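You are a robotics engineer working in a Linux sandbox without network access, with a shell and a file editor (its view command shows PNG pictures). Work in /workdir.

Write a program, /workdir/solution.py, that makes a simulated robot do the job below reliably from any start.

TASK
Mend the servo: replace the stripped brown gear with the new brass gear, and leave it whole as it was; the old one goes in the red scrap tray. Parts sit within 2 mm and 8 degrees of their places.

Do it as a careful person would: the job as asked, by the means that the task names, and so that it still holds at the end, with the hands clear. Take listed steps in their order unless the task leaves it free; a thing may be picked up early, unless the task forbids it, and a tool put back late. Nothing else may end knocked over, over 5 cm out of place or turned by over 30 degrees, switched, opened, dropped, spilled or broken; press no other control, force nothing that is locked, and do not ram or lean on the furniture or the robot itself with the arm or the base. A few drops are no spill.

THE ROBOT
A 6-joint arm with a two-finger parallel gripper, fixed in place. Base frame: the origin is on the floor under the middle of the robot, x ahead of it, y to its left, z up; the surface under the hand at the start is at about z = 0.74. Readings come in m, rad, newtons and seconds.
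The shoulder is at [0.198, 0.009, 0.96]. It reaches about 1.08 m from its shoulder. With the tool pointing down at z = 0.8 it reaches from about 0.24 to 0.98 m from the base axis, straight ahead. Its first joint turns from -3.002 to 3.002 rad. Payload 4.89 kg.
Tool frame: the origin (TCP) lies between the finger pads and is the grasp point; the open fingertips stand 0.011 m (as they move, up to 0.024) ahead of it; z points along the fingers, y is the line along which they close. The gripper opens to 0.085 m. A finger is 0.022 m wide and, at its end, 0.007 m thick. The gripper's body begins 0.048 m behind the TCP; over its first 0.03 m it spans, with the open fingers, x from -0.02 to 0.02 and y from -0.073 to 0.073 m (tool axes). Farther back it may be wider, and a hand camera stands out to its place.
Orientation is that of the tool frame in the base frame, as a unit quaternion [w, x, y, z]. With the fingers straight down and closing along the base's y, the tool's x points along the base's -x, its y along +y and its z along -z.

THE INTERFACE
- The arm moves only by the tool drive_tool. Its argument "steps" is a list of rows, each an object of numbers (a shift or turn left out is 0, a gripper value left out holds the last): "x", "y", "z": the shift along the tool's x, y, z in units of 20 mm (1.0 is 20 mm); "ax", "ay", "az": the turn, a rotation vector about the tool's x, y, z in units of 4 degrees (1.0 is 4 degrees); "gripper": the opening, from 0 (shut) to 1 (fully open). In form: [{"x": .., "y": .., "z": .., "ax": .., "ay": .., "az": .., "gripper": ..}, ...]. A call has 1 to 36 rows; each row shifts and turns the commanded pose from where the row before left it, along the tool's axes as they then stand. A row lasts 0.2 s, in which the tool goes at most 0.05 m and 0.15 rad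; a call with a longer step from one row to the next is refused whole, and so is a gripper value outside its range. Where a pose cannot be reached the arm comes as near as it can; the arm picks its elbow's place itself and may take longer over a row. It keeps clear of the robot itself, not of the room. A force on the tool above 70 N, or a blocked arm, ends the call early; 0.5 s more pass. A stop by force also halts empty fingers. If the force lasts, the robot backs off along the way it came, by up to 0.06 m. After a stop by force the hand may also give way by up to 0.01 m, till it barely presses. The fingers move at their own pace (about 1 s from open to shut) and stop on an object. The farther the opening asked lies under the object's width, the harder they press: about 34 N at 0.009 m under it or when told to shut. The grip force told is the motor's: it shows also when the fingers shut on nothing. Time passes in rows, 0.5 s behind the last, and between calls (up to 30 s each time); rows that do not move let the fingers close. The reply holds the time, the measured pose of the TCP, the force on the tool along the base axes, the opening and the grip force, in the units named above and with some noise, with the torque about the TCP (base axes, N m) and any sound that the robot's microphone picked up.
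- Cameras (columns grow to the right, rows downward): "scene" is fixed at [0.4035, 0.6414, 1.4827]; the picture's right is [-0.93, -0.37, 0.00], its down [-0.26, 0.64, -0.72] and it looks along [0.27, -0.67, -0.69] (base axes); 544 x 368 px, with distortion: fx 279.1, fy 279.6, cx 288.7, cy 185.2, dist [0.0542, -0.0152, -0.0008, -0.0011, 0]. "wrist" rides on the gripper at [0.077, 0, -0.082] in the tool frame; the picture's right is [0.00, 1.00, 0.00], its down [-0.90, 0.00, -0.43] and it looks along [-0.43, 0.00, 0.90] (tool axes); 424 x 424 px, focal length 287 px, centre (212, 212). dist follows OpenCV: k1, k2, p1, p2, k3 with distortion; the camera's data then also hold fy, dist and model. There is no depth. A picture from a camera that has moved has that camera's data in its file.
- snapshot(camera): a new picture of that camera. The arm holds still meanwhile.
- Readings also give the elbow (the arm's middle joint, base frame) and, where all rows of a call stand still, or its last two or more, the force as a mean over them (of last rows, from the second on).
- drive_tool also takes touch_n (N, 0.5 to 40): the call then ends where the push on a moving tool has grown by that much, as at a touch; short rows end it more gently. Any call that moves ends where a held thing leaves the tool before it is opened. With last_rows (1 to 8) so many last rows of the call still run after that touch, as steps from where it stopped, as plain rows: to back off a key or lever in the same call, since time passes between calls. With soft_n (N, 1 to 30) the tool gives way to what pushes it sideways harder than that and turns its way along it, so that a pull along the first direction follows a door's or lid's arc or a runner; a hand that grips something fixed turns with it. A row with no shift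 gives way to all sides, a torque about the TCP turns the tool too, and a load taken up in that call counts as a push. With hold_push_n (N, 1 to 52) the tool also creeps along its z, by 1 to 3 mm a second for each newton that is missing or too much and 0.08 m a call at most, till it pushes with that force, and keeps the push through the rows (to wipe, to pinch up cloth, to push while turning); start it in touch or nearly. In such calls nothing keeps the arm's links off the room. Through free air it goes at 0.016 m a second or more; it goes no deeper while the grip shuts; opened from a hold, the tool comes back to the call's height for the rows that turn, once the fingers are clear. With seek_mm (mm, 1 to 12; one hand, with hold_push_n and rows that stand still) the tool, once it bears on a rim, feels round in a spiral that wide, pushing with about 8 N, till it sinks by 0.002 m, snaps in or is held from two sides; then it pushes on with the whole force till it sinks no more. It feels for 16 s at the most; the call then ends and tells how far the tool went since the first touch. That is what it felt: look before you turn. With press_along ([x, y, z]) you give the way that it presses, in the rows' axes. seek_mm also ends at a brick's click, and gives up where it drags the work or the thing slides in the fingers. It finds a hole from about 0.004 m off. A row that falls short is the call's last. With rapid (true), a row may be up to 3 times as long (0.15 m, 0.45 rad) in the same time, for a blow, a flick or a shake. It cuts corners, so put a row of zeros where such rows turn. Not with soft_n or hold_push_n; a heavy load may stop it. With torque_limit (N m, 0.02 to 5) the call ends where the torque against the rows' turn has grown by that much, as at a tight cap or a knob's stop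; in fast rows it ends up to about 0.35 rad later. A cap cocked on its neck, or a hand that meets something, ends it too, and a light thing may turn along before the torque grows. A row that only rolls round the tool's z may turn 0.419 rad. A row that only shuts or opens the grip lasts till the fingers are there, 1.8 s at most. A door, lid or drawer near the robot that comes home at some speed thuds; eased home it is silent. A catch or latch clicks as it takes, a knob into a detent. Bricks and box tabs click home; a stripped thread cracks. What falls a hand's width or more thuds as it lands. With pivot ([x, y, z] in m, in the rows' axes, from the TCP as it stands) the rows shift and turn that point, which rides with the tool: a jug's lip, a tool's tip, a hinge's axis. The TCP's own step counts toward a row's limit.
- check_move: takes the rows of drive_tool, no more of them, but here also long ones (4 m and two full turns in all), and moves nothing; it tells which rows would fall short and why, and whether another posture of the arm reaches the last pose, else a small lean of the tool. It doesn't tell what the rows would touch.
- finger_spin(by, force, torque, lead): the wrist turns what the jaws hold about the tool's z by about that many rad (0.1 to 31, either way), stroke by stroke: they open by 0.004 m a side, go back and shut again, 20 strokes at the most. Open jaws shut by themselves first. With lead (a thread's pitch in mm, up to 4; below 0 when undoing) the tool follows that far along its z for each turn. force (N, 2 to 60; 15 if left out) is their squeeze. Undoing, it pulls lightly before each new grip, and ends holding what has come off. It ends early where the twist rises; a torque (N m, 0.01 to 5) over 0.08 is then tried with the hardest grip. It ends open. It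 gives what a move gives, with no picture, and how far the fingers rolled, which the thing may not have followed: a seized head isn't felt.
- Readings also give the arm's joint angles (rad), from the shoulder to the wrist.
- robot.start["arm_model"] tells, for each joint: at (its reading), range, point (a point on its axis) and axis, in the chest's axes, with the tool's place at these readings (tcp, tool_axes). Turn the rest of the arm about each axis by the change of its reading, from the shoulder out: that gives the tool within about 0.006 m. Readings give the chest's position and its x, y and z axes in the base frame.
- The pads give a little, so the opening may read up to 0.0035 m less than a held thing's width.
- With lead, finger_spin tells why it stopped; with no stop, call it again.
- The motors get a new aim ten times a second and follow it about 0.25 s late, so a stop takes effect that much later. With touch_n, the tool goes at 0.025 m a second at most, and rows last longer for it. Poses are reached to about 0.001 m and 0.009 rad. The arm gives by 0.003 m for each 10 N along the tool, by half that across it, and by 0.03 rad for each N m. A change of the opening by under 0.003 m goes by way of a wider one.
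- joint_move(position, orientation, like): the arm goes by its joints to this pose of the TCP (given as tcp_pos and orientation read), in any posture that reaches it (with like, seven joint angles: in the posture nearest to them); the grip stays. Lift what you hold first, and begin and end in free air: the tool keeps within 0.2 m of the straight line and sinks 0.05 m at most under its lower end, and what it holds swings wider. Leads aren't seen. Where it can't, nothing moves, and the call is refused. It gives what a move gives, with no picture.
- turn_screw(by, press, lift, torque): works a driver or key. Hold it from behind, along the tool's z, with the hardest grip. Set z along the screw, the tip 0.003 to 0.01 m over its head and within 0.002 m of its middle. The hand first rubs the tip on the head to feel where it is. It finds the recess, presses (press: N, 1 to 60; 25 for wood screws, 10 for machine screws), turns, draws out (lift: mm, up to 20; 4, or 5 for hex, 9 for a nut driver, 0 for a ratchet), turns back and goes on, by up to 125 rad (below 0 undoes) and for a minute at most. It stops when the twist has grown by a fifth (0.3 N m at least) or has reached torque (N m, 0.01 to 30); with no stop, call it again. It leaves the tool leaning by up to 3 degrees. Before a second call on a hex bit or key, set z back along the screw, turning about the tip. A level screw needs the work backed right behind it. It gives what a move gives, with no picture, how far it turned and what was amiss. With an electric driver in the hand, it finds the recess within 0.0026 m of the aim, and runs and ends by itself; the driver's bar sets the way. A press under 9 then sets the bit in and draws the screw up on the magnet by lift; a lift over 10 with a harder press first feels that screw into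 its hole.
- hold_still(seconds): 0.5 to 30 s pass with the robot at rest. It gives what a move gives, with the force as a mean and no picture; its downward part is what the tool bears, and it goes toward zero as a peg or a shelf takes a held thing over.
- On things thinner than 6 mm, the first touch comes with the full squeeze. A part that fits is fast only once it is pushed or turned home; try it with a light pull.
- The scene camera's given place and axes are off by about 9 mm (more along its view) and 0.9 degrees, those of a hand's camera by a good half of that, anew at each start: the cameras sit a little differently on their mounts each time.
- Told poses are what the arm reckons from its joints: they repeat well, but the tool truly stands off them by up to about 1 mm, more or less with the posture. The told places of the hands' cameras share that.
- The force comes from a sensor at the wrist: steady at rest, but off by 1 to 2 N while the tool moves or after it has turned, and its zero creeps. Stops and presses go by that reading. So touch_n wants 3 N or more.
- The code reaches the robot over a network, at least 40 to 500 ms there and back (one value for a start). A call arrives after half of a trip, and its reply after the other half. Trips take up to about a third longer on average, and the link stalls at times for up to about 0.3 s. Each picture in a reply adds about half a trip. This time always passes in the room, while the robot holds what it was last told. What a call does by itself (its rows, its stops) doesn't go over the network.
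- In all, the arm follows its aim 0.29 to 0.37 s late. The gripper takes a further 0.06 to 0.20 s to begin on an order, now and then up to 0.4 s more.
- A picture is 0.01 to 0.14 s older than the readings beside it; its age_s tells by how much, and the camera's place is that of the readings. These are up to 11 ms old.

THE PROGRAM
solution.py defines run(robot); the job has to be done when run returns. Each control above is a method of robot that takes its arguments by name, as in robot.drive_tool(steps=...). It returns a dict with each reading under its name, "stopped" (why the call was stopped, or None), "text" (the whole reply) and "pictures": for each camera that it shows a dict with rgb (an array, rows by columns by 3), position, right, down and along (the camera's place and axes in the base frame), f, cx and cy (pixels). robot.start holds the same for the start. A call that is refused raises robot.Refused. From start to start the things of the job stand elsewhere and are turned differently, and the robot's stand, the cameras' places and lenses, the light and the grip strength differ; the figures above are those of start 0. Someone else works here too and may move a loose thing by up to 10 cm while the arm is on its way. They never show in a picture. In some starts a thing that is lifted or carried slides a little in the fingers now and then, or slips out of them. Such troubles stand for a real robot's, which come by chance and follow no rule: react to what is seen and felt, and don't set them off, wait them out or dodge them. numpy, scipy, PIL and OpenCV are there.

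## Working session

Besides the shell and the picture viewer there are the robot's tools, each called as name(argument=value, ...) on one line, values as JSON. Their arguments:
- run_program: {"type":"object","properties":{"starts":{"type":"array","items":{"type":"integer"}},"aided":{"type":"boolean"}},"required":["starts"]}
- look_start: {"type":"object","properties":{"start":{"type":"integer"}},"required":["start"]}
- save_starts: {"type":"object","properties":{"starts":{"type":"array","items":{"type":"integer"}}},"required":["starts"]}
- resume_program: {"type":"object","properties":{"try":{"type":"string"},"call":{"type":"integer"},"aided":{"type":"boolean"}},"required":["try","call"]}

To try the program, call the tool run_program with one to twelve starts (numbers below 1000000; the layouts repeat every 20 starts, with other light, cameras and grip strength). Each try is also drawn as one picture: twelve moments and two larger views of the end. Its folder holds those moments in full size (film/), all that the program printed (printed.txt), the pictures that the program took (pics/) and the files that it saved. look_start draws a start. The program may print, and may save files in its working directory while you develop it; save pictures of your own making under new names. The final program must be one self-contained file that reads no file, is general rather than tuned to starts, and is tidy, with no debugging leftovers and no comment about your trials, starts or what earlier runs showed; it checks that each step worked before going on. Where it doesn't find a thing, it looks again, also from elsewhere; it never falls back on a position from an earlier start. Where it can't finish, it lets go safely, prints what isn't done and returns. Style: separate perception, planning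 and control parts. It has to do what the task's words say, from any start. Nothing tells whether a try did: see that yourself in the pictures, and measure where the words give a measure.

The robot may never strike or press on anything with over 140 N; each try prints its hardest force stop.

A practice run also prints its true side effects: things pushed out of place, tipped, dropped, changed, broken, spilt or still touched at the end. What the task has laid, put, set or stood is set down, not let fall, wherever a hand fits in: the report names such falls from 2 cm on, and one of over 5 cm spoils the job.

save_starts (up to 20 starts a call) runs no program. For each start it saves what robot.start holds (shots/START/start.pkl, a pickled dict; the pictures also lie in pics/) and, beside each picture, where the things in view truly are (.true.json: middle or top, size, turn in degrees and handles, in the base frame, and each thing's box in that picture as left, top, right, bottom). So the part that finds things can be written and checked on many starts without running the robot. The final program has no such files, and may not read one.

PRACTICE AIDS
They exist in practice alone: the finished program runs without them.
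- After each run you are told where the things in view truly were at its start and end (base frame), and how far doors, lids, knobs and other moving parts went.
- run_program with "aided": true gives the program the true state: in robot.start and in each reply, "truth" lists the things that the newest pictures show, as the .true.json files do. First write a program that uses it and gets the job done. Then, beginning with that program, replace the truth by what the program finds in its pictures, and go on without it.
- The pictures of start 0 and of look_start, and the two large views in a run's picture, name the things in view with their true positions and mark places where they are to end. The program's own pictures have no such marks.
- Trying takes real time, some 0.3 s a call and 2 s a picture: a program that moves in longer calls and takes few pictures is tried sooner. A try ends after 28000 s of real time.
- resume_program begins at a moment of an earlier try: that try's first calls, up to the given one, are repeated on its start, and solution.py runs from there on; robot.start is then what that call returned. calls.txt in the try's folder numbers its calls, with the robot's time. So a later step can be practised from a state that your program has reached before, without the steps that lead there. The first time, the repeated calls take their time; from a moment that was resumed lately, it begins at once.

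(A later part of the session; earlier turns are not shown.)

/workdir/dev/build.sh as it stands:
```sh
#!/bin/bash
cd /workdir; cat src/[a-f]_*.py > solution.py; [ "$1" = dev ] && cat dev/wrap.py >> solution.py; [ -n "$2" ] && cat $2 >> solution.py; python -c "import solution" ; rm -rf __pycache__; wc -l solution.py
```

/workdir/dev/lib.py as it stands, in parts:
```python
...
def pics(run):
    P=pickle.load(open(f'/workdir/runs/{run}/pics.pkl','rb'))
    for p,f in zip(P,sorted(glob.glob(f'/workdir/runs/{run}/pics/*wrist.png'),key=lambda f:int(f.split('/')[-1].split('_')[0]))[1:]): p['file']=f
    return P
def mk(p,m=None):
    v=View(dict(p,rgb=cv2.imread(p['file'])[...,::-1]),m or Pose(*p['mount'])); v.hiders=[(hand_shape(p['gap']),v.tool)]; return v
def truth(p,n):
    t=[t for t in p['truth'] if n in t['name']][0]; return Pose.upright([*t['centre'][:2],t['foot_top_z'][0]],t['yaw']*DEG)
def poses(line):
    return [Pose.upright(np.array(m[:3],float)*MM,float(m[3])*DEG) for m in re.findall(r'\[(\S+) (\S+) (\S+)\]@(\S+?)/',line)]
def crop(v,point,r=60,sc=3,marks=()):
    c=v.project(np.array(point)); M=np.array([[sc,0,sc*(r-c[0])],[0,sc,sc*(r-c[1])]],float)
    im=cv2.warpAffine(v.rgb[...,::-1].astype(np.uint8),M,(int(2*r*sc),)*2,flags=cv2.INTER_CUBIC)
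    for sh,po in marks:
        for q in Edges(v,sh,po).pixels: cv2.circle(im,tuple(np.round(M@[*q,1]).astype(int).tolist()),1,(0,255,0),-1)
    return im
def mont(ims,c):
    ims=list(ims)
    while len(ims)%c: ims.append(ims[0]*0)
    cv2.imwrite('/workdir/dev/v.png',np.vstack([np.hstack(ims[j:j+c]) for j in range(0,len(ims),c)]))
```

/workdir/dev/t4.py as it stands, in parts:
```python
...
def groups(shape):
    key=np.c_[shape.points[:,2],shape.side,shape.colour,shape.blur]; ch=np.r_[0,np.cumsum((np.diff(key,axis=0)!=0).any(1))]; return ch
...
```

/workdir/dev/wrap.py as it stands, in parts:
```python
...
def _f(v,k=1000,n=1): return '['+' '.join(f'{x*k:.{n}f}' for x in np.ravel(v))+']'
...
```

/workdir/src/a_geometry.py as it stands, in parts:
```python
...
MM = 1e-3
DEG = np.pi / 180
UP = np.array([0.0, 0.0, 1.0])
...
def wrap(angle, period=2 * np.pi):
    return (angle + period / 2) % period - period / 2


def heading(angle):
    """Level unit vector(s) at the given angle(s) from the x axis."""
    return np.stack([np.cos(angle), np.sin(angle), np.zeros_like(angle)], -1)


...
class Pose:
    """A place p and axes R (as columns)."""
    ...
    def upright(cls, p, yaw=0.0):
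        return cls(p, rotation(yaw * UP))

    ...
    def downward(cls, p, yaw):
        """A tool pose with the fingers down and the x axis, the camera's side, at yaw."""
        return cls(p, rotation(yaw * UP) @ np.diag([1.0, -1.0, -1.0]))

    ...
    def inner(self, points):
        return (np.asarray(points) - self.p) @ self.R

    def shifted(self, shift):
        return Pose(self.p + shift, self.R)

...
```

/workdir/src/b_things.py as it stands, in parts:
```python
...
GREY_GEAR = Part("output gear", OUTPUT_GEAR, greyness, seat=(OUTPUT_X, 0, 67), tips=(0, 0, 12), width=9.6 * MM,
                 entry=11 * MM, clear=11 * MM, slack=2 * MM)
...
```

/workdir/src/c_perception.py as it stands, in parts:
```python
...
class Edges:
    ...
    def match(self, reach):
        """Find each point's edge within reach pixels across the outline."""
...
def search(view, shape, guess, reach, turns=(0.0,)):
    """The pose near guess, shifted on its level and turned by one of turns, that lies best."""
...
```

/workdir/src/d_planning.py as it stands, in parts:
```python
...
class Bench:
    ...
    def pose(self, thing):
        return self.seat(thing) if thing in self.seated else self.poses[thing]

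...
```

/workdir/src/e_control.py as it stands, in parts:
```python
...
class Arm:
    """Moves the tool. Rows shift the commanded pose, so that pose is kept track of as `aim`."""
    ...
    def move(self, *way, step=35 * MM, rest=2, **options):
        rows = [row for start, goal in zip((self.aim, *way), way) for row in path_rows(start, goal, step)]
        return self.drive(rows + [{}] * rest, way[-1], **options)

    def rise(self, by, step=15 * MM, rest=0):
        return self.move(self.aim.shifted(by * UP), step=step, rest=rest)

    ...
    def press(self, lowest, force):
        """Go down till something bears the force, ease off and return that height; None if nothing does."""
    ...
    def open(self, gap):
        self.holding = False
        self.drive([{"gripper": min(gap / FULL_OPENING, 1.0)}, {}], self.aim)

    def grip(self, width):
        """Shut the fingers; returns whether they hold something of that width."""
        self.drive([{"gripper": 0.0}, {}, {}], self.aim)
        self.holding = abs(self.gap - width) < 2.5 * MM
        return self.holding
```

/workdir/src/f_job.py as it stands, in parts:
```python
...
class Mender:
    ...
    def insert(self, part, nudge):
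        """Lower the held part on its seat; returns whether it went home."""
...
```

run_program(starts=[32,33,34,35,36,37,38,39,40,41,42,43], aided=true)

```text
start 32: the program ran to its end; ended at 501 s after 292 calls; force stops 0; side effects: none; picture: runs/021_start32/film.png
truly, at the start (base frame, m): servo in its vice middle [0.661, -0.272, 0.779], turned -108.0 degrees; new brass gear middle [0.663, -0.154, 0.746], turned -43.0 degrees; black gear cover middle [0.661, -0.272, 0.808], turned -108.0 degrees; red servo wheel middle [0.666, -0.257, 0.829], turned -108.0 degrees; scrap tray top [0.776, -0.096, 0.744], turned -103.0 degrees; red scrap tray middle [0.776, -0.096, 0.755], turned -103.0 degrees; servo leaflet middle [0.962, -0.299, 0.873], turned -88.0 degrees
truly, at the end (base frame, m): servo in its vice middle [0.661, -0.272, 0.779], turned -108.0 degrees; grey output gear middle [0.666, -0.257, 0.819], turned -108.0 degrees; black gear cover middle [0.661, -0.272, 0.808], turned -108.0 degrees; red servo wheel middle [0.666, -0.257, 0.829], turned -108.0 degrees; stripped brown gear middle [0.776, -0.096, 0.75], turned -7.0 degrees; scrap tray top [0.776, -0.096, 0.744], turned -103.0 degrees; red scrap tray middle [0.776, -0.096, 0.755], turned -103.0 degrees; servo leaflet middle [0.962, -0.299, 0.873], turned -88.0 degrees
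The servo is mended and the brown gear is in the scrap tray.
TRUTH ok; 57 pics cpu 11; measure(brass gear)

start 33: the program ran to its end; ended at 572 s after 275 calls; force stops 0; side effects: none; picture: runs/021_start33/film.png
truly, at the start (base frame, m): servo in its vice middle [0.634, -0.299, 0.779], turned -115.0 degrees; new brass gear middle [0.553, -0.588, 0.75], turned -26.0 degrees; black gear cover middle [0.634, -0.299, 0.808], turned -115.0 degrees; red servo wheel middle [0.641, -0.284, 0.829], turned -115.0 degrees; scrap tray top [0.625, -0.132, 0.744], turned -113.0 degrees; teal junior t-shirt middle [0.616, 0.25, 0.778], its own corners (two of the hem, then the upper outer ends) [[0.609, 0.226, 0.773], [0.641, 0.248, 0.746], [0.557, 0.273, 0.745], [0.712, 0.31, 0.745]], the middle of its top edge [0.631, 0.319, 0.746], 17% lying open; white laundry tub middle [0.61, 0.26, 0.775], turned 0.0 degrees; red scrap tray middle [0.625, -0.132, 0.755], turned -113.0 degrees
truly, at the end (base frame, m): servo in its vice middle [0.634, -0.299, 0.779], turned -115.0 degrees; black gear cover middle [0.634, -0.299, 0.808], turned -114.0 degrees; red servo wheel middle [0.641, -0.284, 0.829], turned -114.0 degrees; stripped brown gear middle [0.625, -0.132, 0.75], turned -12.0 degrees; scrap tray top [0.626, -0.132, 0.744], turned -113.0 degrees; red scrap tray middle [0.626, -0.132, 0.755], turned -113.0 degrees; servo leaflet middle [0.856, -0.244, 0.873], turned -89.0 degrees
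The servo is mended and the brown gear is in the scrap tray.
TRUTH ok; 52 pics cpu 11;

start 34: the program ran to its end; ended at 451 s after 259 calls; force stops 0; side effects: none; picture: runs/021_start34/film.png
truly, at the start (base frame, m): servo in its vice middle [0.605, -0.206, 0.779], turned -75.0 degrees; new brass gear middle [0.579, -0.374, 0.746], turned 14.0 degrees; grey output gear middle [0.6, -0.19, 0.819], turned -75.0 degrees; black gear cover middle [0.605, -0.206, 0.808], turned -75.0 degrees; red servo wheel middle [0.6, -0.19, 0.829], turned -75.0 degrees; scrap tray top [0.681, -0.043, 0.744], turned -82.0 degrees; red scrap tray middle [0.681, -0.043, 0.755], turned -82.0 degrees; teal junior t-shirt middle [0.666, 0.299, 0.778], its own corners (two of the hem, then the upper outer ends) [[0.659, 0.276, 0.773], [0.692, 0.297, 0.746], [0.607, 0.323, 0.745], [0.762, 0.36, 0.745]], the middle of its top edge [0.681, 0.369, 0.746], 17% lying open; servo leaflet middle [0.903, -0.254, 0.873], turned -86.0 degrees; white laundry tub middle [0.66, 0.31, 0.775], turned 0.0 degrees
truly, at the end (base frame, m): servo in its vice middle [0.604, -0.206, 0.779], turned -75.0 degrees; grey output gear middle [0.6, -0.19, 0.819], turned -75.0 degrees; black gear cover middle [0.604, -0.206, 0.808], turned -75.0 degrees; red servo wheel middle [0.6, -0.19, 0.829], turned -75.0 degrees; stripped brown gear middle [0.681, -0.042, 0.75], turned -21.0 degrees; scrap tray top [0.681, -0.043, 0.744], turned -82.0 degrees; red scrap tray middle [0.681, -0.043, 0.755], turned -82.0 degrees; servo leaflet middle [0.903, -0.254, 0.873], turned -86.0 degrees
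The servo is mended and the brown gear is in the scrap tray.
TRUTH ok; 52 pics cpu 10;

start 35: the program ran to its end; ended at 484 s after 276 calls; force stops 0; side effects: none; picture: runs/021_start35/film.png
truly, at the start (base frame, m): servo in its vice middle [0.526, -0.296, 0.779], turned -84.0 degrees; new brass gear middle [0.635, -0.374, 0.746], turned 135.0 degrees; black gear cover middle [0.526, -0.296, 0.808], turned -84.0 degrees; red servo wheel middle [0.525, -0.28, 0.829], turned -84.0 degrees; scrap tray top [0.66, -0.269, 0.744], turned -13.0 degrees; white servo tray middle [0.607, -0.532, 0.749], turned -89.0 degrees
truly, at the end (base frame, m): servo in its vice middle [0.526, -0.296, 0.779], turned -84.0 degrees; grey output gear middle [0.525, -0.28, 0.819], turned -84.0 degrees; black gear cover middle [0.526, -0.296, 0.808], turned -84.0 degrees; red servo wheel middle [0.525, -0.28, 0.829], turned -84.0 degrees; stripped brown gear middle [0.66, -0.269, 0.75], turned -22.0 degrees; scrap tray top [0.66, -0.269, 0.744], turned -13.0 degrees; servo leaflet middle [0.849, -0.256, 0.873], turned -91.0 degrees; red scrap tray middle [0.66, -0.269, 0.755], turned -13.0 degrees; white servo tray middle [0.607, -0.532, 0.749], turned -89.0 degrees
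The servo is mended and the brown gear is in the scrap tray.
TRUTH ok; 57 pics cpu 12; measure(wheel)

start 36: the program ran to its end; ended at 494 s after 275 calls; force stops 0; side effects: none; picture: runs/021_start36/film.png
truly, at the start (base frame, m): servo in its vice middle [0.289, 0.577, 0.779], turned 1.0 degrees; new brass gear middle [0.369, 0.482, 0.746], turned -108.0 degrees; black gear cover middle [0.289, 0.577, 0.808], turned 1.0 degrees; red servo wheel middle [0.273, 0.577, 0.829], turned 1.0 degrees; scrap tray top [0.11, 0.599, 0.744], turned -35.0 degrees; red scrap tray middle [0.11, 0.599, 0.755], turned -35.0 degrees; servo leaflet middle [0.313, 0.817, 0.873], turned 1.0 degrees
truly, at the end (base frame, m): servo in its vice middle [0.288, 0.577, 0.779], turned 1.0 degrees; black gear cover middle [0.288, 0.577, 0.808], turned 1.0 degrees; red servo wheel middle [0.272, 0.577, 0.829], turned 1.0 degrees; stripped brown gear middle [0.109, 0.6, 0.75], turned 80.0 degrees; scrap tray top [0.11, 0.599, 0.744], turned -35.0 degrees; red scrap tray middle [0.11, 0.599, 0.755], turned -35.0 degrees; servo leaflet middle [0.313, 0.817, 0.873], turned 1.0 degrees
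The servo is mended and the brown gear is in the scrap tray.
TRUTH ok; 52 pics cpu 11;

start 37: the program ran to its end; ended at 802 s after 407 calls; force stops 0; side effects: none; picture: runs/021_start37/film.png
truly, at the start (base frame, m): servo in its vice middle [0.274, 0.509, 0.779], turned 10.0 degrees; new brass gear middle [0.511, 0.406, 0.746], turned -44.0 degrees; grey output gear middle [0.258, 0.506, 0.819], turned 10.0 degrees; black gear cover middle [0.274, 0.509, 0.808], turned 10.0 degrees; red servo wheel middle [0.258, 0.506, 0.829], turned 10.0 degrees; scrap tray top [0.125, 0.629, 0.744], turned 0.0 degrees; red scrap tray middle [0.125, 0.629, 0.755], turned 0.0 degrees
truly, at the end (base frame, m): servo in its vice middle [0.273, 0.509, 0.779], turned 10.0 degrees; grey output gear middle [0.258, 0.506, 0.819], turned 10.0 degrees; black gear cover middle [0.273, 0.509, 0.808], turned 10.0 degrees; red servo wheel middle [0.258, 0.506, 0.829], turned 10.0 degrees; stripped brown gear middle [0.124, 0.629, 0.75], turned 79.0 degrees; scrap tray top [0.125, 0.63, 0.744], turned 0.0 degrees; red scrap tray middle [0.125, 0.63, 0.755], turned 0.0 degrees; servo leaflet middle [0.303, 0.808, 0.873], turned 0.0 degrees
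The servo is mended and the brown gear is in the scrap tray.
TRUTH ok; 63 pics cpu 13; insert(cover); insert(cover); insert(cover); insert(cover); insert(cover); insert(cover); insert(cover); insert(cover); insert(cover)

start 38: the program ran to its end; ended at 587 s after 278 calls; force stops 0; side effects: none; picture: runs/021_start38/film.png
truly, at the start (base frame, m): servo in its vice middle [0.632, -0.257, 0.779], turned -134.0 degrees; new brass gear middle [0.605, -0.517, 0.75], turned -150.0 degrees; black gear cover middle [0.632, -0.257, 0.808], turned -134.0 degrees; red servo wheel middle [0.643, -0.246, 0.829], turned -134.0 degrees; scrap tray top [0.664, -0.046, 0.744], turned -98.0 degrees; red scrap tray middle [0.664, -0.046, 0.755], turned -98.0 degrees
truly, at the end (base frame, m): servo in its vice middle [0.632, -0.257, 0.779], turned -134.0 degrees; black gear cover middle [0.632, -0.257, 0.808], turned -134.0 degrees; red servo wheel middle [0.643, -0.246, 0.829], turned -134.0 degrees; stripped brown gear middle [0.665, -0.045, 0.75], turned -4.0 degrees; scrap tray top [0.664, -0.046, 0.744], turned -98.0 degrees; red scrap tray middle [0.664, -0.046, 0.755], turned -98.0 degrees; servo leaflet middle [0.914, -0.193, 0.873], turned -91.0 degrees
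The servo is mended and the brown gear is in the scrap tray.
TRUTH ok; 53 pics cpu 11; insert(cover)

start 39: the program ran to its end; ended at 490 s after 259 calls; force stops 0; side effects: none; picture: runs/021_start39/film.png
truly, at the start (base frame, m): servo in its vice middle [0.552, -0.39, 0.779], turned -44.0 degrees; new brass gear middle [0.443, -0.648, 0.746], turned -70.0 degrees; black gear cover middle [0.552, -0.39, 0.808], turned -44.0 degrees; red servo wheel middle [0.541, -0.379, 0.829], turned -44.0 degrees; scrap tray top [0.621, -0.211, 0.744], turned -66.0 degrees; red scrap tray middle [0.621, -0.211, 0.755], turned -66.0 degrees; teal junior t-shirt middle [0.616, 0.15, 0.778], its own corners (two of the hem, then the upper outer ends) [[0.609, 0.126, 0.773], [0.641, 0.148, 0.746], [0.557, 0.173, 0.745], [0.712, 0.21, 0.745]], the middle of its top edge [0.631, 0.219, 0.746], 17% lying open; white laundry tub middle [0.61, 0.16, 0.775], turned 0.0 degrees
truly, at the end (base frame, m): servo in its vice middle [0.552, -0.39, 0.779], turned -44.0 degrees; grey output gear middle [0.541, -0.379, 0.819], turned -44.0 degrees; black gear cover middle [0.552, -0.39, 0.808], turned -44.0 degrees; red servo wheel middle [0.541, -0.379, 0.829], turned -44.0 degrees; stripped brown gear middle [0.622, -0.211, 0.75], turned -19.0 degrees; scrap tray top [0.621, -0.211, 0.744], turned -66.0 degrees; red scrap tray middle [0.621, -0.211, 0.755], turned -66.0 degrees; servo leaflet middle [0.865, -0.455, 0.873], turned -92.0 degrees
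The servo is mended and the brown gear is in the scrap tray.
TRUTH ok; 52 pics cpu 10;

start 40: the program ran to its end; ended at 533 s after 300 calls; force stops 0; side effects: none; picture: runs/021_start40/film.png
truly, at the start (base frame, m): servo in its vice middle [0.589, -0.279, 0.779], turned -44.0 degrees; new brass gear middle [0.622, -0.472, 0.75], turned 102.0 degrees; black gear cover middle [0.589, -0.279, 0.808], turned -44.0 degrees; red servo wheel middle [0.578, -0.268, 0.829], turned -44.0 degrees; scrap tray top [0.631, -0.096, 0.744], turned -72.0 degrees; teal junior t-shirt middle [0.616, 0.299, 0.778], its own corners (two of the hem, then the upper outer ends) [[0.609, 0.276, 0.773], [0.642, 0.297, 0.746], [0.557, 0.323, 0.745], [0.712, 0.36, 0.745]], the middle of its top edge [0.631, 0.369, 0.746], 17% lying open; white laundry tub middle [0.61, 0.31, 0.775], turned 0.0 degrees; red scrap tray middle [0.631, -0.096, 0.755], turned -72.0 degrees
truly, at the end (base frame, m): servo in its vice middle [0.589, -0.279, 0.779], turned -44.0 degrees; grey output gear middle [0.578, -0.268, 0.819], turned -44.0 degrees; black gear cover middle [0.589, -0.279, 0.808], turned -44.0 degrees; red servo wheel middle [0.578, -0.268, 0.829], turned -44.0 degrees; stripped brown gear middle [0.631, -0.097, 0.75], turned -9.0 degrees; scrap tray top [0.631, -0.096, 0.744], turned -72.0 degrees; red scrap tray middle [0.631, -0.096, 0.755], turned -72.0 degrees; servo leaflet middle [0.865, -0.295, 0.873], turned -88.0 degrees
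The servo is mended and the brown gear is in the scrap tray.
TRUTH ok; 59 pics cpu 14; measure(cover); insert(cover); insert(cover)

start 41: the program ran to its end; ended at 578 s after 319 calls; force stops 0; side effects: none; picture: runs/021_start41/film.png
truly, at the start (base frame, m): servo in its vice middle [0.647, -0.359, 0.779], turned -122.0 degrees; new brass gear middle [0.587, -0.605, 0.75], turned -132.0 degrees; black gear cover middle [0.647, -0.359, 0.808], turned -122.0 degrees; red servo wheel middle [0.656, -0.346, 0.829], turned -122.0 degrees; scrap tray top [0.607, -0.182, 0.744], turned -76.0 degrees; teal junior t-shirt middle [0.616, 0.2, 0.778], its own corners (two of the hem, then the upper outer ends) [[0.609, 0.176, 0.773], [0.641, 0.198, 0.746], [0.557, 0.223, 0.745], [0.712, 0.26, 0.745]], the middle of its top edge [0.631, 0.269, 0.746], 17% lying open; white laundry tub middle [0.61, 0.21, 0.775], turned 0.0 degrees; red scrap tray middle [0.607, -0.182, 0.755], turned -76.0 degrees
truly, at the end (base frame, m): servo in its vice middle [0.647, -0.359, 0.779], turned -122.0 degrees; black gear cover middle [0.647, -0.359, 0.808], turned -122.0 degrees; red servo wheel middle [0.656, -0.346, 0.829], turned -122.0 degrees; stripped brown gear middle [0.606, -0.183, 0.75], turned -17.0 degrees; scrap tray top [0.607, -0.182, 0.744], turned -76.0 degrees; red scrap tray middle [0.607, -0.182, 0.755], turned -76.0 degrees; servo leaflet middle [0.853, -0.336, 0.873], turned -92.0 degrees
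The servo is mended and the brown gear is in the scrap tray.
TRUTH ok; 56 pics cpu 11; insert(cover); insert(cover); insert(cover); insert(cover)

start 42: the program ran to its end; ended at 486 s after 274 calls; force stops 0; side effects: none; picture: runs/021_start42/film.png
truly, at the start (base frame, m): servo in its vice middle [0.679, -0.308, 0.779], turned -61.0 degrees; new brass gear middle [0.583, -0.208, 0.746], turned -81.0 degrees; black gear cover middle [0.679, -0.308, 0.808], turned -61.0 degrees; red servo wheel middle [0.671, -0.294, 0.829], turned -61.0 degrees; scrap tray top [0.609, -0.042, 0.744], turned -77.0 degrees; red scrap tray middle [0.609, -0.042, 0.755], turned -77.0 degrees; servo leaflet middle [0.865, -0.26, 0.873], turned -90.0 degrees
truly, at the end (base frame, m): servo in its vice middle [0.679, -0.308, 0.779], turned -61.0 degrees; black gear cover middle [0.679, -0.308, 0.808], turned -61.0 degrees; red servo wheel middle [0.671, -0.294, 0.829], turned -60.0 degrees; stripped brown gear middle [0.608, -0.042, 0.75], turned -4.0 degrees; scrap tray top [0.609, -0.042, 0.744], turned -77.0 degrees; red scrap tray middle [0.609, -0.042, 0.755], turned -77.0 degrees; servo leaflet middle [0.865, -0.26, 0.873], turned -90.0 degrees
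The servo is mended and the brown gear is in the scrap tray.
TRUTH ok; 52 pics cpu 11;

start 43: the program ran to its end; ended at 557 s after 273 calls; force stops 0; side effects: none; picture: runs/021_start43/film.png
truly, at the start (base frame, m): servo in its vice middle [0.271, 0.493, 0.779], turned -44.0 degrees; new brass gear middle [0.316, 0.612, 0.746], turned -106.0 degrees; grey output gear middle [0.259, 0.505, 0.819], turned -44.0 degrees; black gear cover middle [0.271, 0.493, 0.808], turned -44.0 degrees; red servo wheel middle [0.259, 0.505, 0.829], turned -44.0 degrees; scrap tray top [0.122, 0.592, 0.744], turned 0.0 degrees; white servo tray middle [0.54, 0.554, 0.749], turned 3.0 degrees; red scrap tray middle [0.122, 0.592, 0.755], turned 0.0 degrees; servo leaflet middle [0.312, 0.804, 0.873], turned 4.0 degrees
truly, at the end (base frame, m): servo in its vice middle [0.27, 0.493, 0.779], turned -44.0 degrees; grey output gear middle [0.259, 0.504, 0.819], turned -44.0 degrees; black gear cover middle [0.27, 0.493, 0.808], turned -44.0 degrees; red servo wheel middle [0.259, 0.504, 0.829], turned -44.0 degrees; stripped brown gear middle [0.121, 0.591, 0.75], turned 78.0 degrees; scrap tray top [0.122, 0.592, 0.744], turned 0.0 degrees; red scrap tray middle [0.122, 0.592, 0.755], turned 0.0 degrees; servo leaflet middle [0.312, 0.804, 0.873], turned 4.0 degrees
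The servo is mended and the brown gear is in the scrap tray.
TRUTH ok; 52 pics cpu 10;
```

```bash
cd /workdir && cat > dev/cov.py <<'E'
exec(open('/workdir/dev/lib.py').read())
for f in sorted(g for a in sys.argv[1:] for g in glob.glob(f'/workdir/runs/{a}*/log.txt')):
    L=open(f).read().split('\n'); run=f.split('/')[-2]
    if not any('= insert(cover' in l and 'False' in l for l in L): continue
    print(run); ins=False
    for l in L:
        t=l.strip()
        m=re.match(r'> (fit|take_off|scrap|is_\w+)\((.*)\)',t)
        if m: step,part=m.groups()
        if 'OPEN_SERVO' in t: servo=poses(t)[1]
        if re.match(r'[\d.]+ n',t):
            tool=poses(t)[0]; F=np.array(re.search(r'F\[(.*?)\]',t)[1].split(),float); tilt=re.search(r'/(\S+)',t)[1]
            if ins: ev+=re.findall(r'\|(output|bearing|gear) \[.*?\]@\S+?/([1-9]\d*)',t); Fm=max(Fm,F,key=lambda F:F[2])
        if t.startswith('= refine') and 'OUTPUT' in t and step=='is_fitted': print('   output sits',servo.inner(poses(t)[1].p)/MM-GREY_GEAR.seat)
        if t.startswith('= held_pose') and 'None' not in t: g0,grip=poses(t)
        if t.startswith('> insert(cover'): ins=True; ev=[]; Fm=np.zeros(3)
        if t.startswith('= trim'): tr=tool
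        if t.startswith('= press') and ins: z=[float(x) for x in re.findall(r'[\d.]+',t)]; end=tool
        if t.startswith('= insert(cover'):
            ins=False; print('  ',t[-5:],'grip',g0.p/MM,'->',grip.p/MM,'aim',servo.inner(tr.p)[:2]/MM,'end',servo.inner(end.p)[:2]/MM,f'yaw {wrap(end.yaw-servo.yaw+np.pi)/DEG:.1f} tilt {tilt} h {(z[-1]-z[0])/MM-3:.1f}','F',np.round(Fm@servo.R,1),*sorted({a[0]+b for a,b in ev}))
E
python dev/cov.py 019 020 021
```

```text
019_start2
   output sits [0.4  0.1  0.41]
   False grip [ 0.58  0.   28.51] -> [-0.02  0.09 28.49] aim [-0.04  0.05] end [0.14 0.17] yaw -0.2 tilt 0.4 h 4.2 F [0.6 0.3 5.1]
    True grip [-0.02  0.09 28.49] -> [-0.1   0.08 28.57] aim [0.63 0.02] end [ 0.51 -0.6 ] yaw -0.3 tilt 0.3 h -0.3 F [-4.6 -3.5  6. ]
021_start37
   output sits [-0.25 -0.04  0.54]
   False grip [ 0.03  0.   28.84] -> [-0.14  0.08 28.45] aim [ 0.13 -0.1 ] end [-0.31 -0.33] yaw 0.2 tilt 0.2 h 4.6 F [ 0.  -0.9  7.3] b2 b4 o2 o4
   False grip [-0.14  0.08 28.45] -> [-0.13  0.07 28.43] aim [ 0.87 -0.12] end [ 1.28 -0.09] yaw 0.2 tilt 0.2 h 4.7 F [-0.7  1.3  5.1]
   False grip [-0.13  0.07 28.43] -> [-0.14  0.07 28.44] aim [-1.21  0.19] end [-0.68 -0.31] yaw 0.1 tilt 0.2 h 4.7 F [ 0.9 -0.1  5. ]
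   False grip [-0.14  0.07 28.44] -> [-0.14  0.07 28.44] aim [0.07 0.68] end [-0.02  0.79] yaw 0.0 tilt 0.1 h 4.8 F [ 0.6 -1.2  6.9]
   False grip [-0.14  0.07 28.44] -> [-0.15  0.08 28.45] aim [ 0.14 -1.1 ] end [-0.28 -0.62] yaw 0.1 tilt 0.2 h 4.4 F [0.2 0.4 6.8]
   False grip [-0.15  0.08 28.45] -> [-0.14  0.06 28.44] aim [0.82 0.9 ] end [0.98 1.28] yaw 0.2 tilt 0.2 h 4.9 F [-0.  -0.2  7.2]
   False grip [-0.14  0.06 28.44] -> [-0.15  0.06 28.46] aim [-0.81 -1.03] end [-0.89 -0.91] yaw 0.0 tilt 0.2 h 4.6 F [-0.5  0.3  7. ]
   False grip [-0.15  0.06 28.46] -> [-0.15  0.06 28.46] aim [-0.87  0.66] end [-0.9   1.07] yaw 0.1 tilt 0.3 h 4.6 F [-0.2  0.5  5.4]
   False grip [-0.15  0.06 28.46] -> [-0.15  0.05 28.46] aim [ 0.6  -1.14] end [ 1.14 -0.93] yaw 0.1 tilt 0.3 h 4.6 F [-0.5  0.5  7. ]
    True grip [ 0.2   0.   28.34] -> [-0.12  0.04 27.96] aim [-0.25 -0.07] end [-0.03 -0.  ] yaw 0.3 tilt 0.0 h 0.3 F [-0.6 -0.9  5.6]
021_start38
   output sits [0.29 0.22 0.5 ]
   False grip [-0.43  0.   28.4 ] -> [ 0.12  0.09 28.16] aim [0.36 0.16] end [-0.27  0.1 ] yaw 0.3 tilt 0.1 h 4.3 F [ 0.2 -0.4  6.5] b2 b4 o2 o4
    True grip [ 0.12  0.09 28.16] -> [ 0.18  0.1  28.09] aim [ 0.73 -0.33] end [0.11 0.46] yaw 0.2 tilt 0.1 h 0.6 F [-2.9  0.3  6.1]
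021_start40
   output sits [ 0.46 -0.17  0.11]
   False grip [ 0.14  0.   28.45] -> [ 0.61  0.07 28.44] aim [ 0.53 -0.2 ] end [ 0.67 -0.06] yaw -0.2 tilt 0.2 h 4.5 F [-1.1  0.   7.1]
   False grip [ 0.61  0.07 28.44] -> [ 0.69  0.06 28.33] aim [ 1.53 -0.25] end [ 1.74 -0.18] yaw -0.2 tilt 0.2 h 5.0 F [-1.  -0.1  7.2]
    True grip [ 0.69  0.06 28.33] -> [ 0.7   0.06 28.33] aim [-0.1  -0.17] end [-0.03 -0.1 ] yaw -0.2 tilt 0.3 h 0.4 F [-1.4 -0.8  7.7]
021_start41
   output sits [-0.53  0.28  0.71]
   False grip [ 0.31  0.   28.21] -> [ 0.71 -0.2  28.17] aim [0.86 0.34] end [0.62 0.54] yaw 0.6 tilt 0.1 h 5.1 F [-0.7 -0.1  6. ]
   False grip [ 0.71 -0.2  28.17] -> [ 0.77 -0.23 28.11] aim [1.39 0.23] end [ 1.51 -0.52] yaw 0.6 tilt 0.1 h 5.2 F [-0.7 -0.7  6.4]
   False grip [ 0.77 -0.23 28.11] -> [ 0.77 -0.24 28.11] aim [0.15 0.44] end [-0.31  0.98] yaw 0.7 tilt 0.1 h 5.1 F [ 0.6 -1.4  6.8]
   False grip [ 0.77 -0.24 28.11] -> [ 0.78 -0.24 28.09] aim [0.71 1.15] end [ 1.1  -0.03] yaw 0.3 tilt 0.1 h 5.0 F [-0.6 -1.   6.7]
    True grip [ 0.78 -0.24 28.09] -> [ 0.78 -0.24 28.09] aim [ 0.89 -0.56] end [-0.27 -0.23] yaw 0.4 tilt 0.3 h 0.9 F [-2.   1.5  6.3]
```

```bash
cd /workdir && cat > dev/calls.py <<'E'
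import sys,re
# print a log with call numbers: run, pattern, occurrence, lines
n=0; out=[]
for l in open(f'/workdir/runs/{sys.argv[1]}/log.txt'):
    t=l.strip(); c=bool(re.match(r'[\d.]+ n|pic ',t)); n+=c; out.append((f'#{n} ' if c else '')+t)
i=[k for k,l in enumerate(out) if sys.argv[2] in l][int(sys.argv[3])]
print('\n'.join(l[:200] for l in out[i:i+int(sys.argv[4])]))
E
python dev/calls.py 021_start37 "> insert(cover" 0 14; python dev/calls.py 021_start37 "> insert(cover" 9 16; python dev/calls.py 021_start41 "> insert(cover" 0 14; grep -n -E "^(19[0-9]|2[0-3][0-9]) " runs/021_start37/calls.txt | sed -n '15,18p'; cat > /tmp/b.py <<'E'
exec(open('/workdir/dev/lib.py').read())
ims=[]
P=pics('021_start37')
for n,p in enumerate(P):
    if n>=39 and p['tag']=='look_past_part':
        T={t['name'].split()[1]:t for t in p['truth']}; print(n,T['output']['centre'],T['output']['tilt'],T['bearing']['centre'],T['brass']['tilt'],T['second']['tilt'])
        ims.append(crop(mk(p),truth(p,'output').p+.01*UP,30,5))
mont(ims[:4],4)
E
python /tmp/b.py
```

```text
> insert(cover, [0.000 0.000 0.000])
#209 418.6 n6 [272.8 509.1 868.2]@-170.1/0.2 F[0.8 0.1 0.3] g34.1   |gear [273 508 853]@10.0/0
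#210 420.4 n4 [272.4 510.1 867.9]@-169.9/0.2 F[0.8 -0.1 0.0] g34.1
#211 422.2 n4 [272.4 509.6 867.9]@-170.4/0.1 F[1.0 0.1 0.3] g34.1
#212 423.9 n4 [272.5 509.3 867.4]@-169.9/0.1 F[0.4 -0.3 0.2] g34.1
#213 425.6 n4 [273.3 509.4 868.2]@-170.0/0.1 F[0.2 0.1 0.3] g34.1
#214 427.3 n4 [273.2 509.2 867.9]@-170.1/0.0 F[0.3 0.2 -0.0] g34.1
#215 429.0 n4 [272.4 510.1 868.3]@-170.2/0.1 F[0.2 -0.1 0.2] g34.1
#216 430.7 n4 [272.3 510.0 868.2]@-170.1/0.1 F[0.4 0.1 -0.2] g34.1
#217 432.4 n4 [272.6 508.7 867.7]@-170.1/0.1 F[0.2 -0.2 0.2] g34.1
#218 434.1 n4 [273.1 509.9 867.2]@-170.1/0.2 F[0.6 -0.6 0.2] g34.1
#219 435.8 n4 [273.1 509.6 868.0]@-170.0/0.2 F[0.0 -0.3 0.3] g34.1
= trim [-0.0 -0.5 0.3] -> [0.3 0.0 0.1] in 10
#220 438.8 n10t [273.0 509.4 839.7]@-170.0/0.2 F[0.3 0.5 0.1] g34.1   |gear [273 509 824]@10.0/0
> insert(cover, [0.000 0.000 0.000])
#351 693.5 n6 [273.5 509.4 867.3]@-170.0/0.0 F[-1.3 0.3 -0.9] g34.1   |gear [274 509 853]@10.0/0
#352 695.2 n4 [273.2 509.0 867.8]@-170.1/0.0 F[-1.1 -0.2 -0.2] g34.1
#353 697.0 n4 [273.1 508.9 867.8]@-170.1/0.0 F[-0.9 0.0 -0.6] g34.1
#354 698.7 n4 [273.0 509.9 867.6]@-169.9/0.0 F[-0.8 0.5 -0.4] g34.1
#355 700.4 n4 [273.0 509.8 867.3]@-170.0/0.0 F[-1.6 0.7 -0.5] g34.1
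#356 702.1 n4 [273.0 509.3 867.4]@-169.9/0.1 F[-0.9 0.6 -0.6] g34.1
= trim [0.4 0.1 -0.2] -> [-0.1 -0.0 -0.1] in 5
#357 705.0 n10t [272.8 509.1 838.6]@-169.9/0.0 F[-0.1 -0.8 -0.1] g34.1   |gear [273 508 824]@10.0/0
= lower(0.8385) -> True
#358 710.4 n24t [273.2 509.4 822.8]@-169.9/0.0 F[0.0 1.1 -2.8] g34.1 stopped in row 23: TOUCH snap |gear [273 509 808]@10.0/0
#359 711.9 n3 [273.2 509.4 822.8]@-169.9/0.0 F[-0.8 0.3 -0.6] g34.1
#360 713.3 n3t [273.2 509.4 822.8]@-169.9/0.0 F[0.0 0.4 0.2] g34.1 stopped in row 3: TOUCH
#361 714.8 n3 [273.2 509.4 822.8]@-169.9/0.0 F[-0.1 -0.4 3.2] g34.1
#362 716.3 n3 [273.2 509.4 822.8]@-169.9/0.0 F[-0.4 -1.0 5.6] g34.1
#363 717.4 n1 [273.2 509.4 822.8]@-169.9/0.0 F[0.4 0.2 0.7] g34.1
> insert(cover, [0.000 0.000 0.000])
#214 395.1 n6 [646.4 -360.6 867.5]@57.8/0.1 F[0.1 0.3 -0.6] g34.0   |gear [646 -360 853]@-122.0/0
#215 396.6 n4 [647.1 -361.5 867.8]@58.2/0.1 F[0.0 0.6 -0.5] g34.0
#216 398.2 n4 [647.1 -361.4 867.3]@58.2/0.1 F[-0.4 0.4 -0.7] g34.0
= trim [-0.7 0.6 0.1] -> [0.0 -0.2 -0.1] in 2
#217 400.9 n10t [647.0 -361.2 838.6]@58.2/0.1 F[1.0 -0.4 0.1] g34.0   |gear [647 -360 824]@-122.0/0
= lower(0.8384) -> True
#218 405.0 n24t [647.7 -361.3 827.7]@58.2/0.1 F[-0.6 0.3 0.0] g34.0 stopped in row 18: TOUCH  |gear [648 -360 813]@-122.0/0
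#219 406.4 n3 [647.7 -361.3 827.6]@58.2/0.2 F[-0.8 0.4 1.6] g34.0
#220 407.7 n3 [647.8 -361.2 827.5]@58.2/0.4 F[-1.0 0.4 3.6] g34.0
#221 409.1 n3 [647.4 -361.4 827.5]@58.2/0.5 F[0.3 0.6 6.0] g34.0
#222 410.0 n1 [647.4 -361.3 827.7]@58.2/0.1 F[-0.4 0.6 0.2] g34.0
= press(0.8194, 5.5000) -> 0.8275
#223 412.0 n6 [647.0 -360.8 842.9]@58.2/0.1 F[-0.5 0.4 -1.1] g34.0   |gear [647 -360 828]@-122.0/0
204:204 409.3 s drive_tool
205:205 411.4 s drive_tool
206:206 413.3 s drive_tool
207:207 415.8 s drive_tool
43 [0.258, 0.506, 0.819] 0 [0.258, 0.506, 0.816] 0 0
44 [0.258, 0.506, 0.819] 0 [0.257, 0.506, 0.816] 0 0
45 [0.258, 0.506, 0.819] 0 [0.258, 0.506, 0.816] 0 0
46 [0.258, 0.506, 0.819] 0 [0.257, 0.506, 0.816] 0 0
47 [0.258, 0.506, 0.819] 0 [0.257, 0.507, 0.816] 0 0
48 [0.258, 0.506, 0.819] 0 [0.258, 0.506, 0.816] 0 0
49 [0.258, 0.506, 0.819] 0 [0.258, 0.506, 0.816] 0 0
50 [0.258, 0.506, 0.819] 0 [0.258, 0.506, 0.816] 0 0
51 [0.258, 0.506, 0.819] 0 [0.258, 0.506, 0.816] 0 0
54 [0.258, 0.506, 0.819] 0 [0.258, 0.506, 0.816] 0 0
59 [0.258, 0.506, 0.819] 0 [0.258, 0.506, 0.816] 0 0
```

View /workdir/dev/v.png

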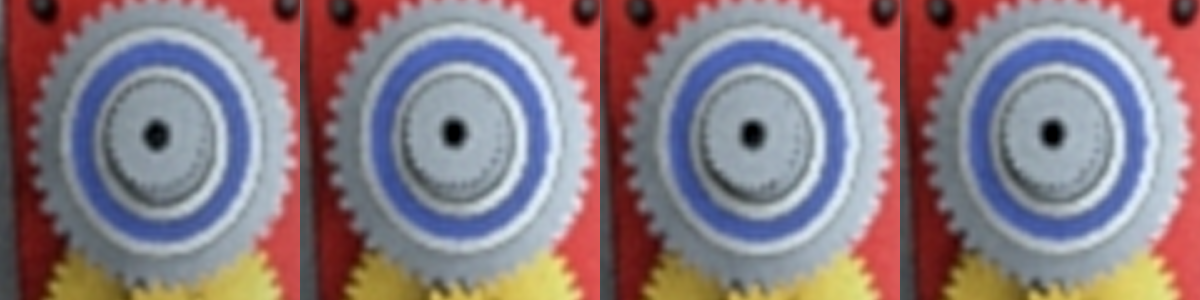

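```bash
cd /workdir && grep -m1 -B8 "> insert(cover" runs/021_start37/log.txt | grep -E "OPEN|held" | cut -c1-200; cat > /tmp/x_map.py <<'E'

def _run(robot):
    arm=Arm(robot); arm.holding=True
    servo=Pose.upright(arm.pose.p,10*DEG); z0=0.8222
    base=Pose.downward([0.2730,0.5094,z0],190*DEG)
    rng=np.random.default_rng(1); out=[]
    for k in range(45):
        d=np.r_[rng.uniform(-1.1,1.1,2),0]*MM
        tool=base.shifted(servo.R@d)
        arm.move(tool.shifted(15*MM*UP),step=3*MM,rest=4); arm.snapped=False
        t0=np.array(arm.reading['wrist_torque']); f0=np.array(arm.reading['mean force'])
        arm.move(tool.shifted(-2*MM*UP),step=.8*MM,rest=0,touch_n=3)
        p1=arm.pose
        for _ in range(8):
            arm.rise(-MM,rest=3)
            if arm.load-f0[2]>5 or arm.snapped: break
        T=(np.array(arm.reading['wrist_torque'])-t0)@servo.R; F=(np.array(arm.reading['mean force'])-f0)@servo.R
        rz=-0.009; c=np.array([(rz*F[0]-T[1])/F[2],(T[0]+rz*F[1])/F[2]])
        out.append(f"{_f(d[:2])} at{_f(((p1.p-base.p)@servo.R)[:2])} y{wrap(p1.yaw-base.yaw)/DEG:.1f} h{(arm.pose.p[2]-z0)/MM:.1f} "+('snap' if arm.snapped else f"F{_f(F,1)} c{_f(c,n=0)}"))
        arm.rise(15*MM,3*MM)
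    print(list(arm.reading)); print('\n'.join(out))
E
dev/build.sh dev /tmp/x_map.py
```

```text
      = recognise(view43, OPEN_SERVO, [273.63 509.59 740.50]@9.8/0.0, 0.0080, 0.1047) -> ([272.95 509.68 740.50]@9.8/0.0, 0.9612)
    = held_pose(view43, COVER, [0.03 0.00 28.84]@180.0/0.0) -> [-0.14 0.08 28.45]@-180.0/0.0
1325 solution.py
```

resume_program(try="021_start37", call=220, aided=true)

```text
start 37: the program ran to its end; ended at 991 s after 250 calls; force stops 0; side effects: servo cover is still touched; picture: runs/022_start37/film.png
truly, at the start (base frame, m): servo in its vice middle [0.274, 0.509, 0.779], turned 10.0 degrees; new brass gear middle [0.511, 0.406, 0.746], turned -44.0 degrees; grey output gear middle [0.258, 0.506, 0.819], turned 10.0 degrees; black gear cover middle [0.274, 0.509, 0.808], turned 10.0 degrees; red servo wheel middle [0.258, 0.506, 0.829], turned 10.0 degrees; scrap tray top [0.125, 0.629, 0.744], turned 0.0 degrees; red scrap tray middle [0.125, 0.629, 0.755], turned 0.0 degrees
truly, at the end (base frame, m): servo in its vice middle [0.273, 0.508, 0.779], turned 9.0 degrees; new brass gear middle [0.274, 0.508, 0.808], turned -72.0 degrees; grey output gear middle [0.257, 0.505, 0.819], turned 10.0 degrees; black gear cover middle [0.272, 0.509, 0.826], turned 10.0 degrees; red servo wheel middle [0.167, 0.486, 0.745], turned 10.0 degrees; stripped brown gear middle [0.124, 0.629, 0.75], turned 79.0 degrees; scrap tray top [0.125, 0.63, 0.744], turned 0.0 degrees; red scrap tray middle [0.125, 0.63, 0.755], turned 0.0 degrees; servo leaflet middle [0.303, 0.808, 0.873], turned 0.0 degrees; white servo tray middle [0.564, 0.579, 0.749], turned -3.0 degrees
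6.6] c[5 8]
[0.7 -0.2] at[0.5 -0.2] y-0.0 h1.1 snap
[0.1 -1.0] at[-0.1 -0.9] y-0.1 h5.5 F[-0.9 -1.2 6.2] c[-7 36]
[0.6 0.1] at[0.4 0.4] y-0.1 h1.0 snap
[-0.4 0.6] at[-0.6 1.3] y-0.1 h5.2 F[-0.0 -1.2 6.0] c[-12 2]
[-0.4 -0.1] at[-0.1 -0.2] y-0.1 h1.0 snap
[-0.8 -0.2] at[-0.7 0.3] y-0.1 h5.5 F[-1.0 -0.2 5.9] c[9 -16]
[-0.7 -0.5] at[-0.8 -0.9] y-0.1 h0.9 snap
[0.6 -0.5] at[0.6 -0.1] y-0.1 h5.3 F[0.4 -0.3 6.8] c[-39 3]
[-0.0 1.1] at[-0.7 1.3] y-0.1 h5.8 F[-1.4 -1.7 6.6] c[24 22]
[1.0 0.5] at[1.4 0.4] y-0.1 h5.6 F[-0.0 0.2 6.0] c[-32 -25]
[0.1 -0.5] at[0.4 -0.2] y-0.1 h5.5 F[-1.2 -1.0 5.3] c[3 17]
[-0.7 1.0] at[-1.1 1.3] y-0.1 h6.0 F[0.3 -0.2 5.1] c[-38 -19]
[0.0 -0.8] at[-0.3 -0.7] y-0.1 h0.7 snap
[0.3 0.6] at[-0.2 1.5] y-0.1 h5.9 F[1.0 0.5 5.8] c[-50 -24]
[0.2 0.9] at[0.3 1.1] y-0.1 h5.8 F[-0.6 -0.7 5.5] c[-6 -5]
[-1.0 0.1] at[-0.8 1.1] y-0.1 h5.8 F[3.2 -1.7 5.3] c[-52 40]
[-0.1 -1.0] at[0.1 0.1] y-0.1 h5.3 F[-1.3 1.0 7.1] c[-8 -17]
[0.3 0.8] at[0.2 1.4] y-0.1 h5.8 F[-0.9 -1.4 7.7] c[-13 -3]
[0.2 -0.5] at[0.2 0.3] y-0.1 h5.5 F[0.1 -1.1 6.5] c[-15 4]
[0.7 0.0] at[0.9 1.2] y-0.1 h5.8 F[0.3 0.1 5.1] c[-18 -7]
[0.0 0.6] at[-0.2 1.4] y-0.1 h5.7 F[-0.6 -0.7 5.3] c[2 -14]
[-0.8 0.7] at[-1.0 1.3] y-0.1 h5.7 F[-0.4 -1.4 6.1] c[-2 7]
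[0.4 0.6] at[0.2 1.2] y-0.1 h5.8 F[-1.4 0.5 7.3] c[-3 -33]
[-0.7 0.7] at[-0.6 1.2] y-0.1 h6.0 F[-0.6 0.0 5.1] c[-10 -30]
[-0.7 -0.9] at[-0.3 0.2] y-0.1 h5.4 F[0.8 -3.2 6.5] c[-21 51]
[0.8 0.8] at[0.9 1.6] y-0.1 h5.7 F[-0.5 0.1 7.3] c[-6 -30]
[0.8 -0.1] at[0.8 1.1] y-0.1 h5.8 F[-2.0 -0.3 5.2] c[34 -24]
[-0.5 -1.1] at[-0.8 -0.6] y-0.1 h1.0 snap
[0.3 0.5] at[-0.0 1.7] y-0.1 h5.7 F[1.4 0.8 5.5] c[-56 -40]
[0.7 -0.5] at[0.2 0.4] y-0.1 h5.4 F[-1.1 -2.0 5.7] c[-3 35]
[-0.6 0.3] at[-0.8 1.5] y-0.1 h5.9 F[-2.7 0.7 7.1] c[32 -46]
[0.7 1.0] at[-0.4 1.9] y-0.1 h12.9 F[1.6 0.9 5.7] c[-59 -40]
[-0.8 -0.0] at[-0.9 1.0] y-0.1 h5.6 F[2.1 -0.0 6.0] c[-19 -31]
[0.9 -0.2] at[0.8 1.2] y-0.1 h5.8 F[-0.4 -0.7 6.4] c[1 1]
[0.2 -1.0] at[-0.6 -0.8] y-0.1 h1.0 snap
[0.4 0.9] at[-0.2 1.2] y-0.1 h5.7 F[-1.7 -1.0 6.0] c[25 4]
[0.7 0.8] at[0.8 1.7] y-0.1 h12.8 F[0.2 -0.7 5.2] c[-17 -6]
[0.4 -0.6] at[0.1 0.7] y-0.1 h5.4 F[-1.1 0.2 7.4] c[-3 -32]
[0.6 -0.6] at[0.2 0.3] y-0.1 h5.3 F[-1.0 -1.1 7.4] c[-11 2]
[0.7 -1.0] at[0.4 0.0] y-0.1 h5.3 F[-0.3 -1.2 5.7] c[-33 15]
[0.7 -0.7] at[0.4 -0.1] y-0.1 h5.3 F[-1.2 -1.6 5.0] c[-1 30]
[-0.3 -0.4] at[-0.9 1.0] y-0.1 h5.7 F[-0.8 0.9 6.5] c[22 -24]
TRUTH ['wheel[-92.1 -5.1 -84.0]@1/0', 'cover[-0.8 1.1 17.0]@1/0', '?']; 0 pics cpu 1;
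```

```bash
cd /workdir && cat > /tmp/x_map.py <<'E'

def _run(robot):
    arm=Arm(robot); arm.holding=True
    servo=Pose.upright(arm.pose.p,10*DEG); z0=0.8229
    base=Pose.downward([0.2730,0.5094,z0],190*DEG)
    rng=np.random.default_rng(1); out=[]; shown=0
    for k in range(24):
        d=heading(rng.uniform(0,6.28))*1.0*MM
        tool=base.shifted(servo.R@d); arm.aim=arm.pose
        arm.move(tool.shifted(16*MM*UP),step=3*MM,rest=2); arm.snapped=False
        h=arm.press(z0-3*MM,3); p1=arm.pose
        s=f"at{_f(((p1.p-base.p)@servo.R)[:2])} h{(arm.pose.p[2]-z0)/MM:.1f}"
        if not arm.snapped:
            t=arm.reading['clock']
            r=arm.reading=robot.drive_tool(steps=[{}]*3,hold_push_n=6,seek_mm=2)
            if shown<2: print(r['text'][:700]); shown+=1
            s+=f" seek {r['clock']-t:.0f}s ->{_f(((arm.pose.p-base.p)@servo.R)[:2])} h{(arm.pose.p[2]-z0)/MM:.1f} F{_f(r['ft_force'],1,0)} {r.get('heard')} {str(r['stopped'])[:30]} {_f(_T['servo in its vice']['centre'][:2],n=0)}"
            arm.aim=arm.pose
        if arm.pose.p[2]<z0+1.5*MM: base=Pose([*(0.5*base.p+0.5*arm.pose.p)[:2],z0],base.R)
        out.append(s); arm.rise(z0+18*MM-arm.pose.p[2],3*MM,2)
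    print('\n'.join(out))
E
dev/build.sh dev /tmp/x_map.py
```

```text
1325 solution.py
```

resume_program(try="021_start37", call=220, aided=true)

```text
start 37: the program ran to its end; ended at 855 s after 164 calls; force stops 0; side effects: servo cover is still touched; picture: runs/023_start37/film.png
truly, at the start (base frame, m): servo in its vice middle [0.274, 0.509, 0.779], turned 10.0 degrees; new brass gear middle [0.511, 0.406, 0.746], turned -44.0 degrees; grey output gear middle [0.258, 0.506, 0.819], turned 10.0 degrees; black gear cover middle [0.274, 0.509, 0.808], turned 10.0 degrees; red servo wheel middle [0.258, 0.506, 0.829], turned 10.0 degrees; scrap tray top [0.125, 0.629, 0.744], turned 0.0 degrees; red scrap tray middle [0.125, 0.629, 0.755], turned 0.0 degrees
truly, at the end (base frame, m): servo in its vice middle [0.271, 0.506, 0.779], turned 9.0 degrees; new brass gear middle [0.272, 0.506, 0.808], turned -73.0 degrees; grey output gear middle [0.255, 0.504, 0.819], turned 9.0 degrees; black gear cover middle [0.271, 0.506, 0.825], turned 9.0 degrees; red servo wheel middle [0.167, 0.486, 0.745], turned 10.0 degrees; stripped brown gear middle [0.124, 0.629, 0.75], turned 79.0 degrees; scrap tray top [0.125, 0.63, 0.744], turned 0.0 degrees; red scrap tray middle [0.125, 0.63, 0.755], turned 0.0 degrees; servo leaflet middle [0.303, 0.808, 0.873], turned 0.0 degrees; white servo tray middle [0.564, 0.579, 0.749], turned -3.0 degrees
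 507]
at[-1.2 1.1] h4.8 seek 7s ->[-0.3 -0.2] h0.5 F[0 1 2] snap stopped in row 3: it sank and  [272 507]
at[-1.8 -1.2] h5.3 seek 5s ->[-0.3 -0.4] h0.3 F[0 1 2] snap stopped in row 3: it sank and  [272 507]
at[0.6 0.2] h4.9 seek 3s ->[-0.2 -0.1] h0.4 F[-0 0 1] snap stopped in row 3: it sank and  [272 507]
at[-0.4 -1.2] h5.0 seek 6s ->[-0.3 -0.2] h0.4 F[-0 0 1] snap stopped in row 3: it sank and  [272 507]
at[-0.5 -0.1] h1.4 seek 2s ->[-0.3 0.0] h0.4 F[0 -0 1] snap stopped in row 3: it sank and  [272 507]
at[-0.5 1.0] h5.1 seek 3s ->[-0.3 -0.2] h0.3 F[-1 1 1] snap stopped in row 3: it sank and  [272 507]
at[0.4 -0.6] h4.9 seek 4s ->[-0.0 -0.1] h0.2 F[0 0 0] snap stopped in row 3: it sank and  [272 507]
at[-0.4 1.2] h5.1 seek 4s ->[-0.1 -0.0] h0.3 F[0 -0 1] snap stopped in row 3: it sank and  [272 507]
at[-1.2 0.3] h4.9 seek 4s ->[-0.1 -0.1] h0.3 F[0 0 1] snap stopped in row 3: it sank and  [272 507]
at[0.6 0.1] h4.9 seek 6s ->[-0.2 -0.0] h0.3 F[-0 1 1] snap stopped in row 3: it sank and  [271 507]
at[-0.5 1.1] h5.4 seek 4s ->[-0.2 -0.3] h0.2 F[-0 0 -1] snap stopped in row 3: it sank and  [271 506]
at[-0.1 0.4] h1.7 seek 2s ->[-0.2 -0.1] h0.1 F[-1 -1 0] snap stopped in row 3: it sank and  [271 506]
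at[0.1 0.3] h1.2 seek 2s ->[0.1 -0.2] h0.3 F[0 -1 1] snap stopped in row 3: it sank and  [271 506]
at[0.1 -0.5] h4.7 seek 6s ->[-0.2 0.1] h0.2 F[0 1 1] snap stopped in row 3: it sank and  [271 506]
at[0.3 1.1] h5.2 seek 8s ->[-0.2 0.1] h0.2 F[0 1 0] snap stopped in row 3: it sank and  [271 506]
at[-1.1 0.0] h4.9 seek 4s ->[-0.2 -0.0] h0.1 F[-0 0 1] snap stopped in row 3: it sank and  [271 506]
at[0.9 -0.6] h4.9 seek 6s ->[-0.2 -0.3] h0.3 F[1 0 1] snap stopped in row 3: it sank and  [271 506]
TRUTH ['wheel[-89.8 -3.5 -84.0]@1/0', 'cover[0.0 0.0 17.0]@-0/0', '?']; 0 pics cpu 1; stopped in row 3: it sank and bears again, or is held from two sides; stopped in row 3: it sank and bears again, or is held from two sides; stopped in row 3: it sank and bears again, or is held from two sides; stopped in row 3: it sank and bears again, or is held from two sides; stopped in row 3: it sank and bears again, or is held from two sides; stopped in row 3: it sank and bears again, or is held from two sides; stopped in row 3: it sank and bears again, or is held from two sides; stopped in row 3: it sank and bears again, or is held from two sides; stopped in row 3: it sank and bears again, or is held from two sides; stopped in row 3: it sank and bears again, or is held from two sides;
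```

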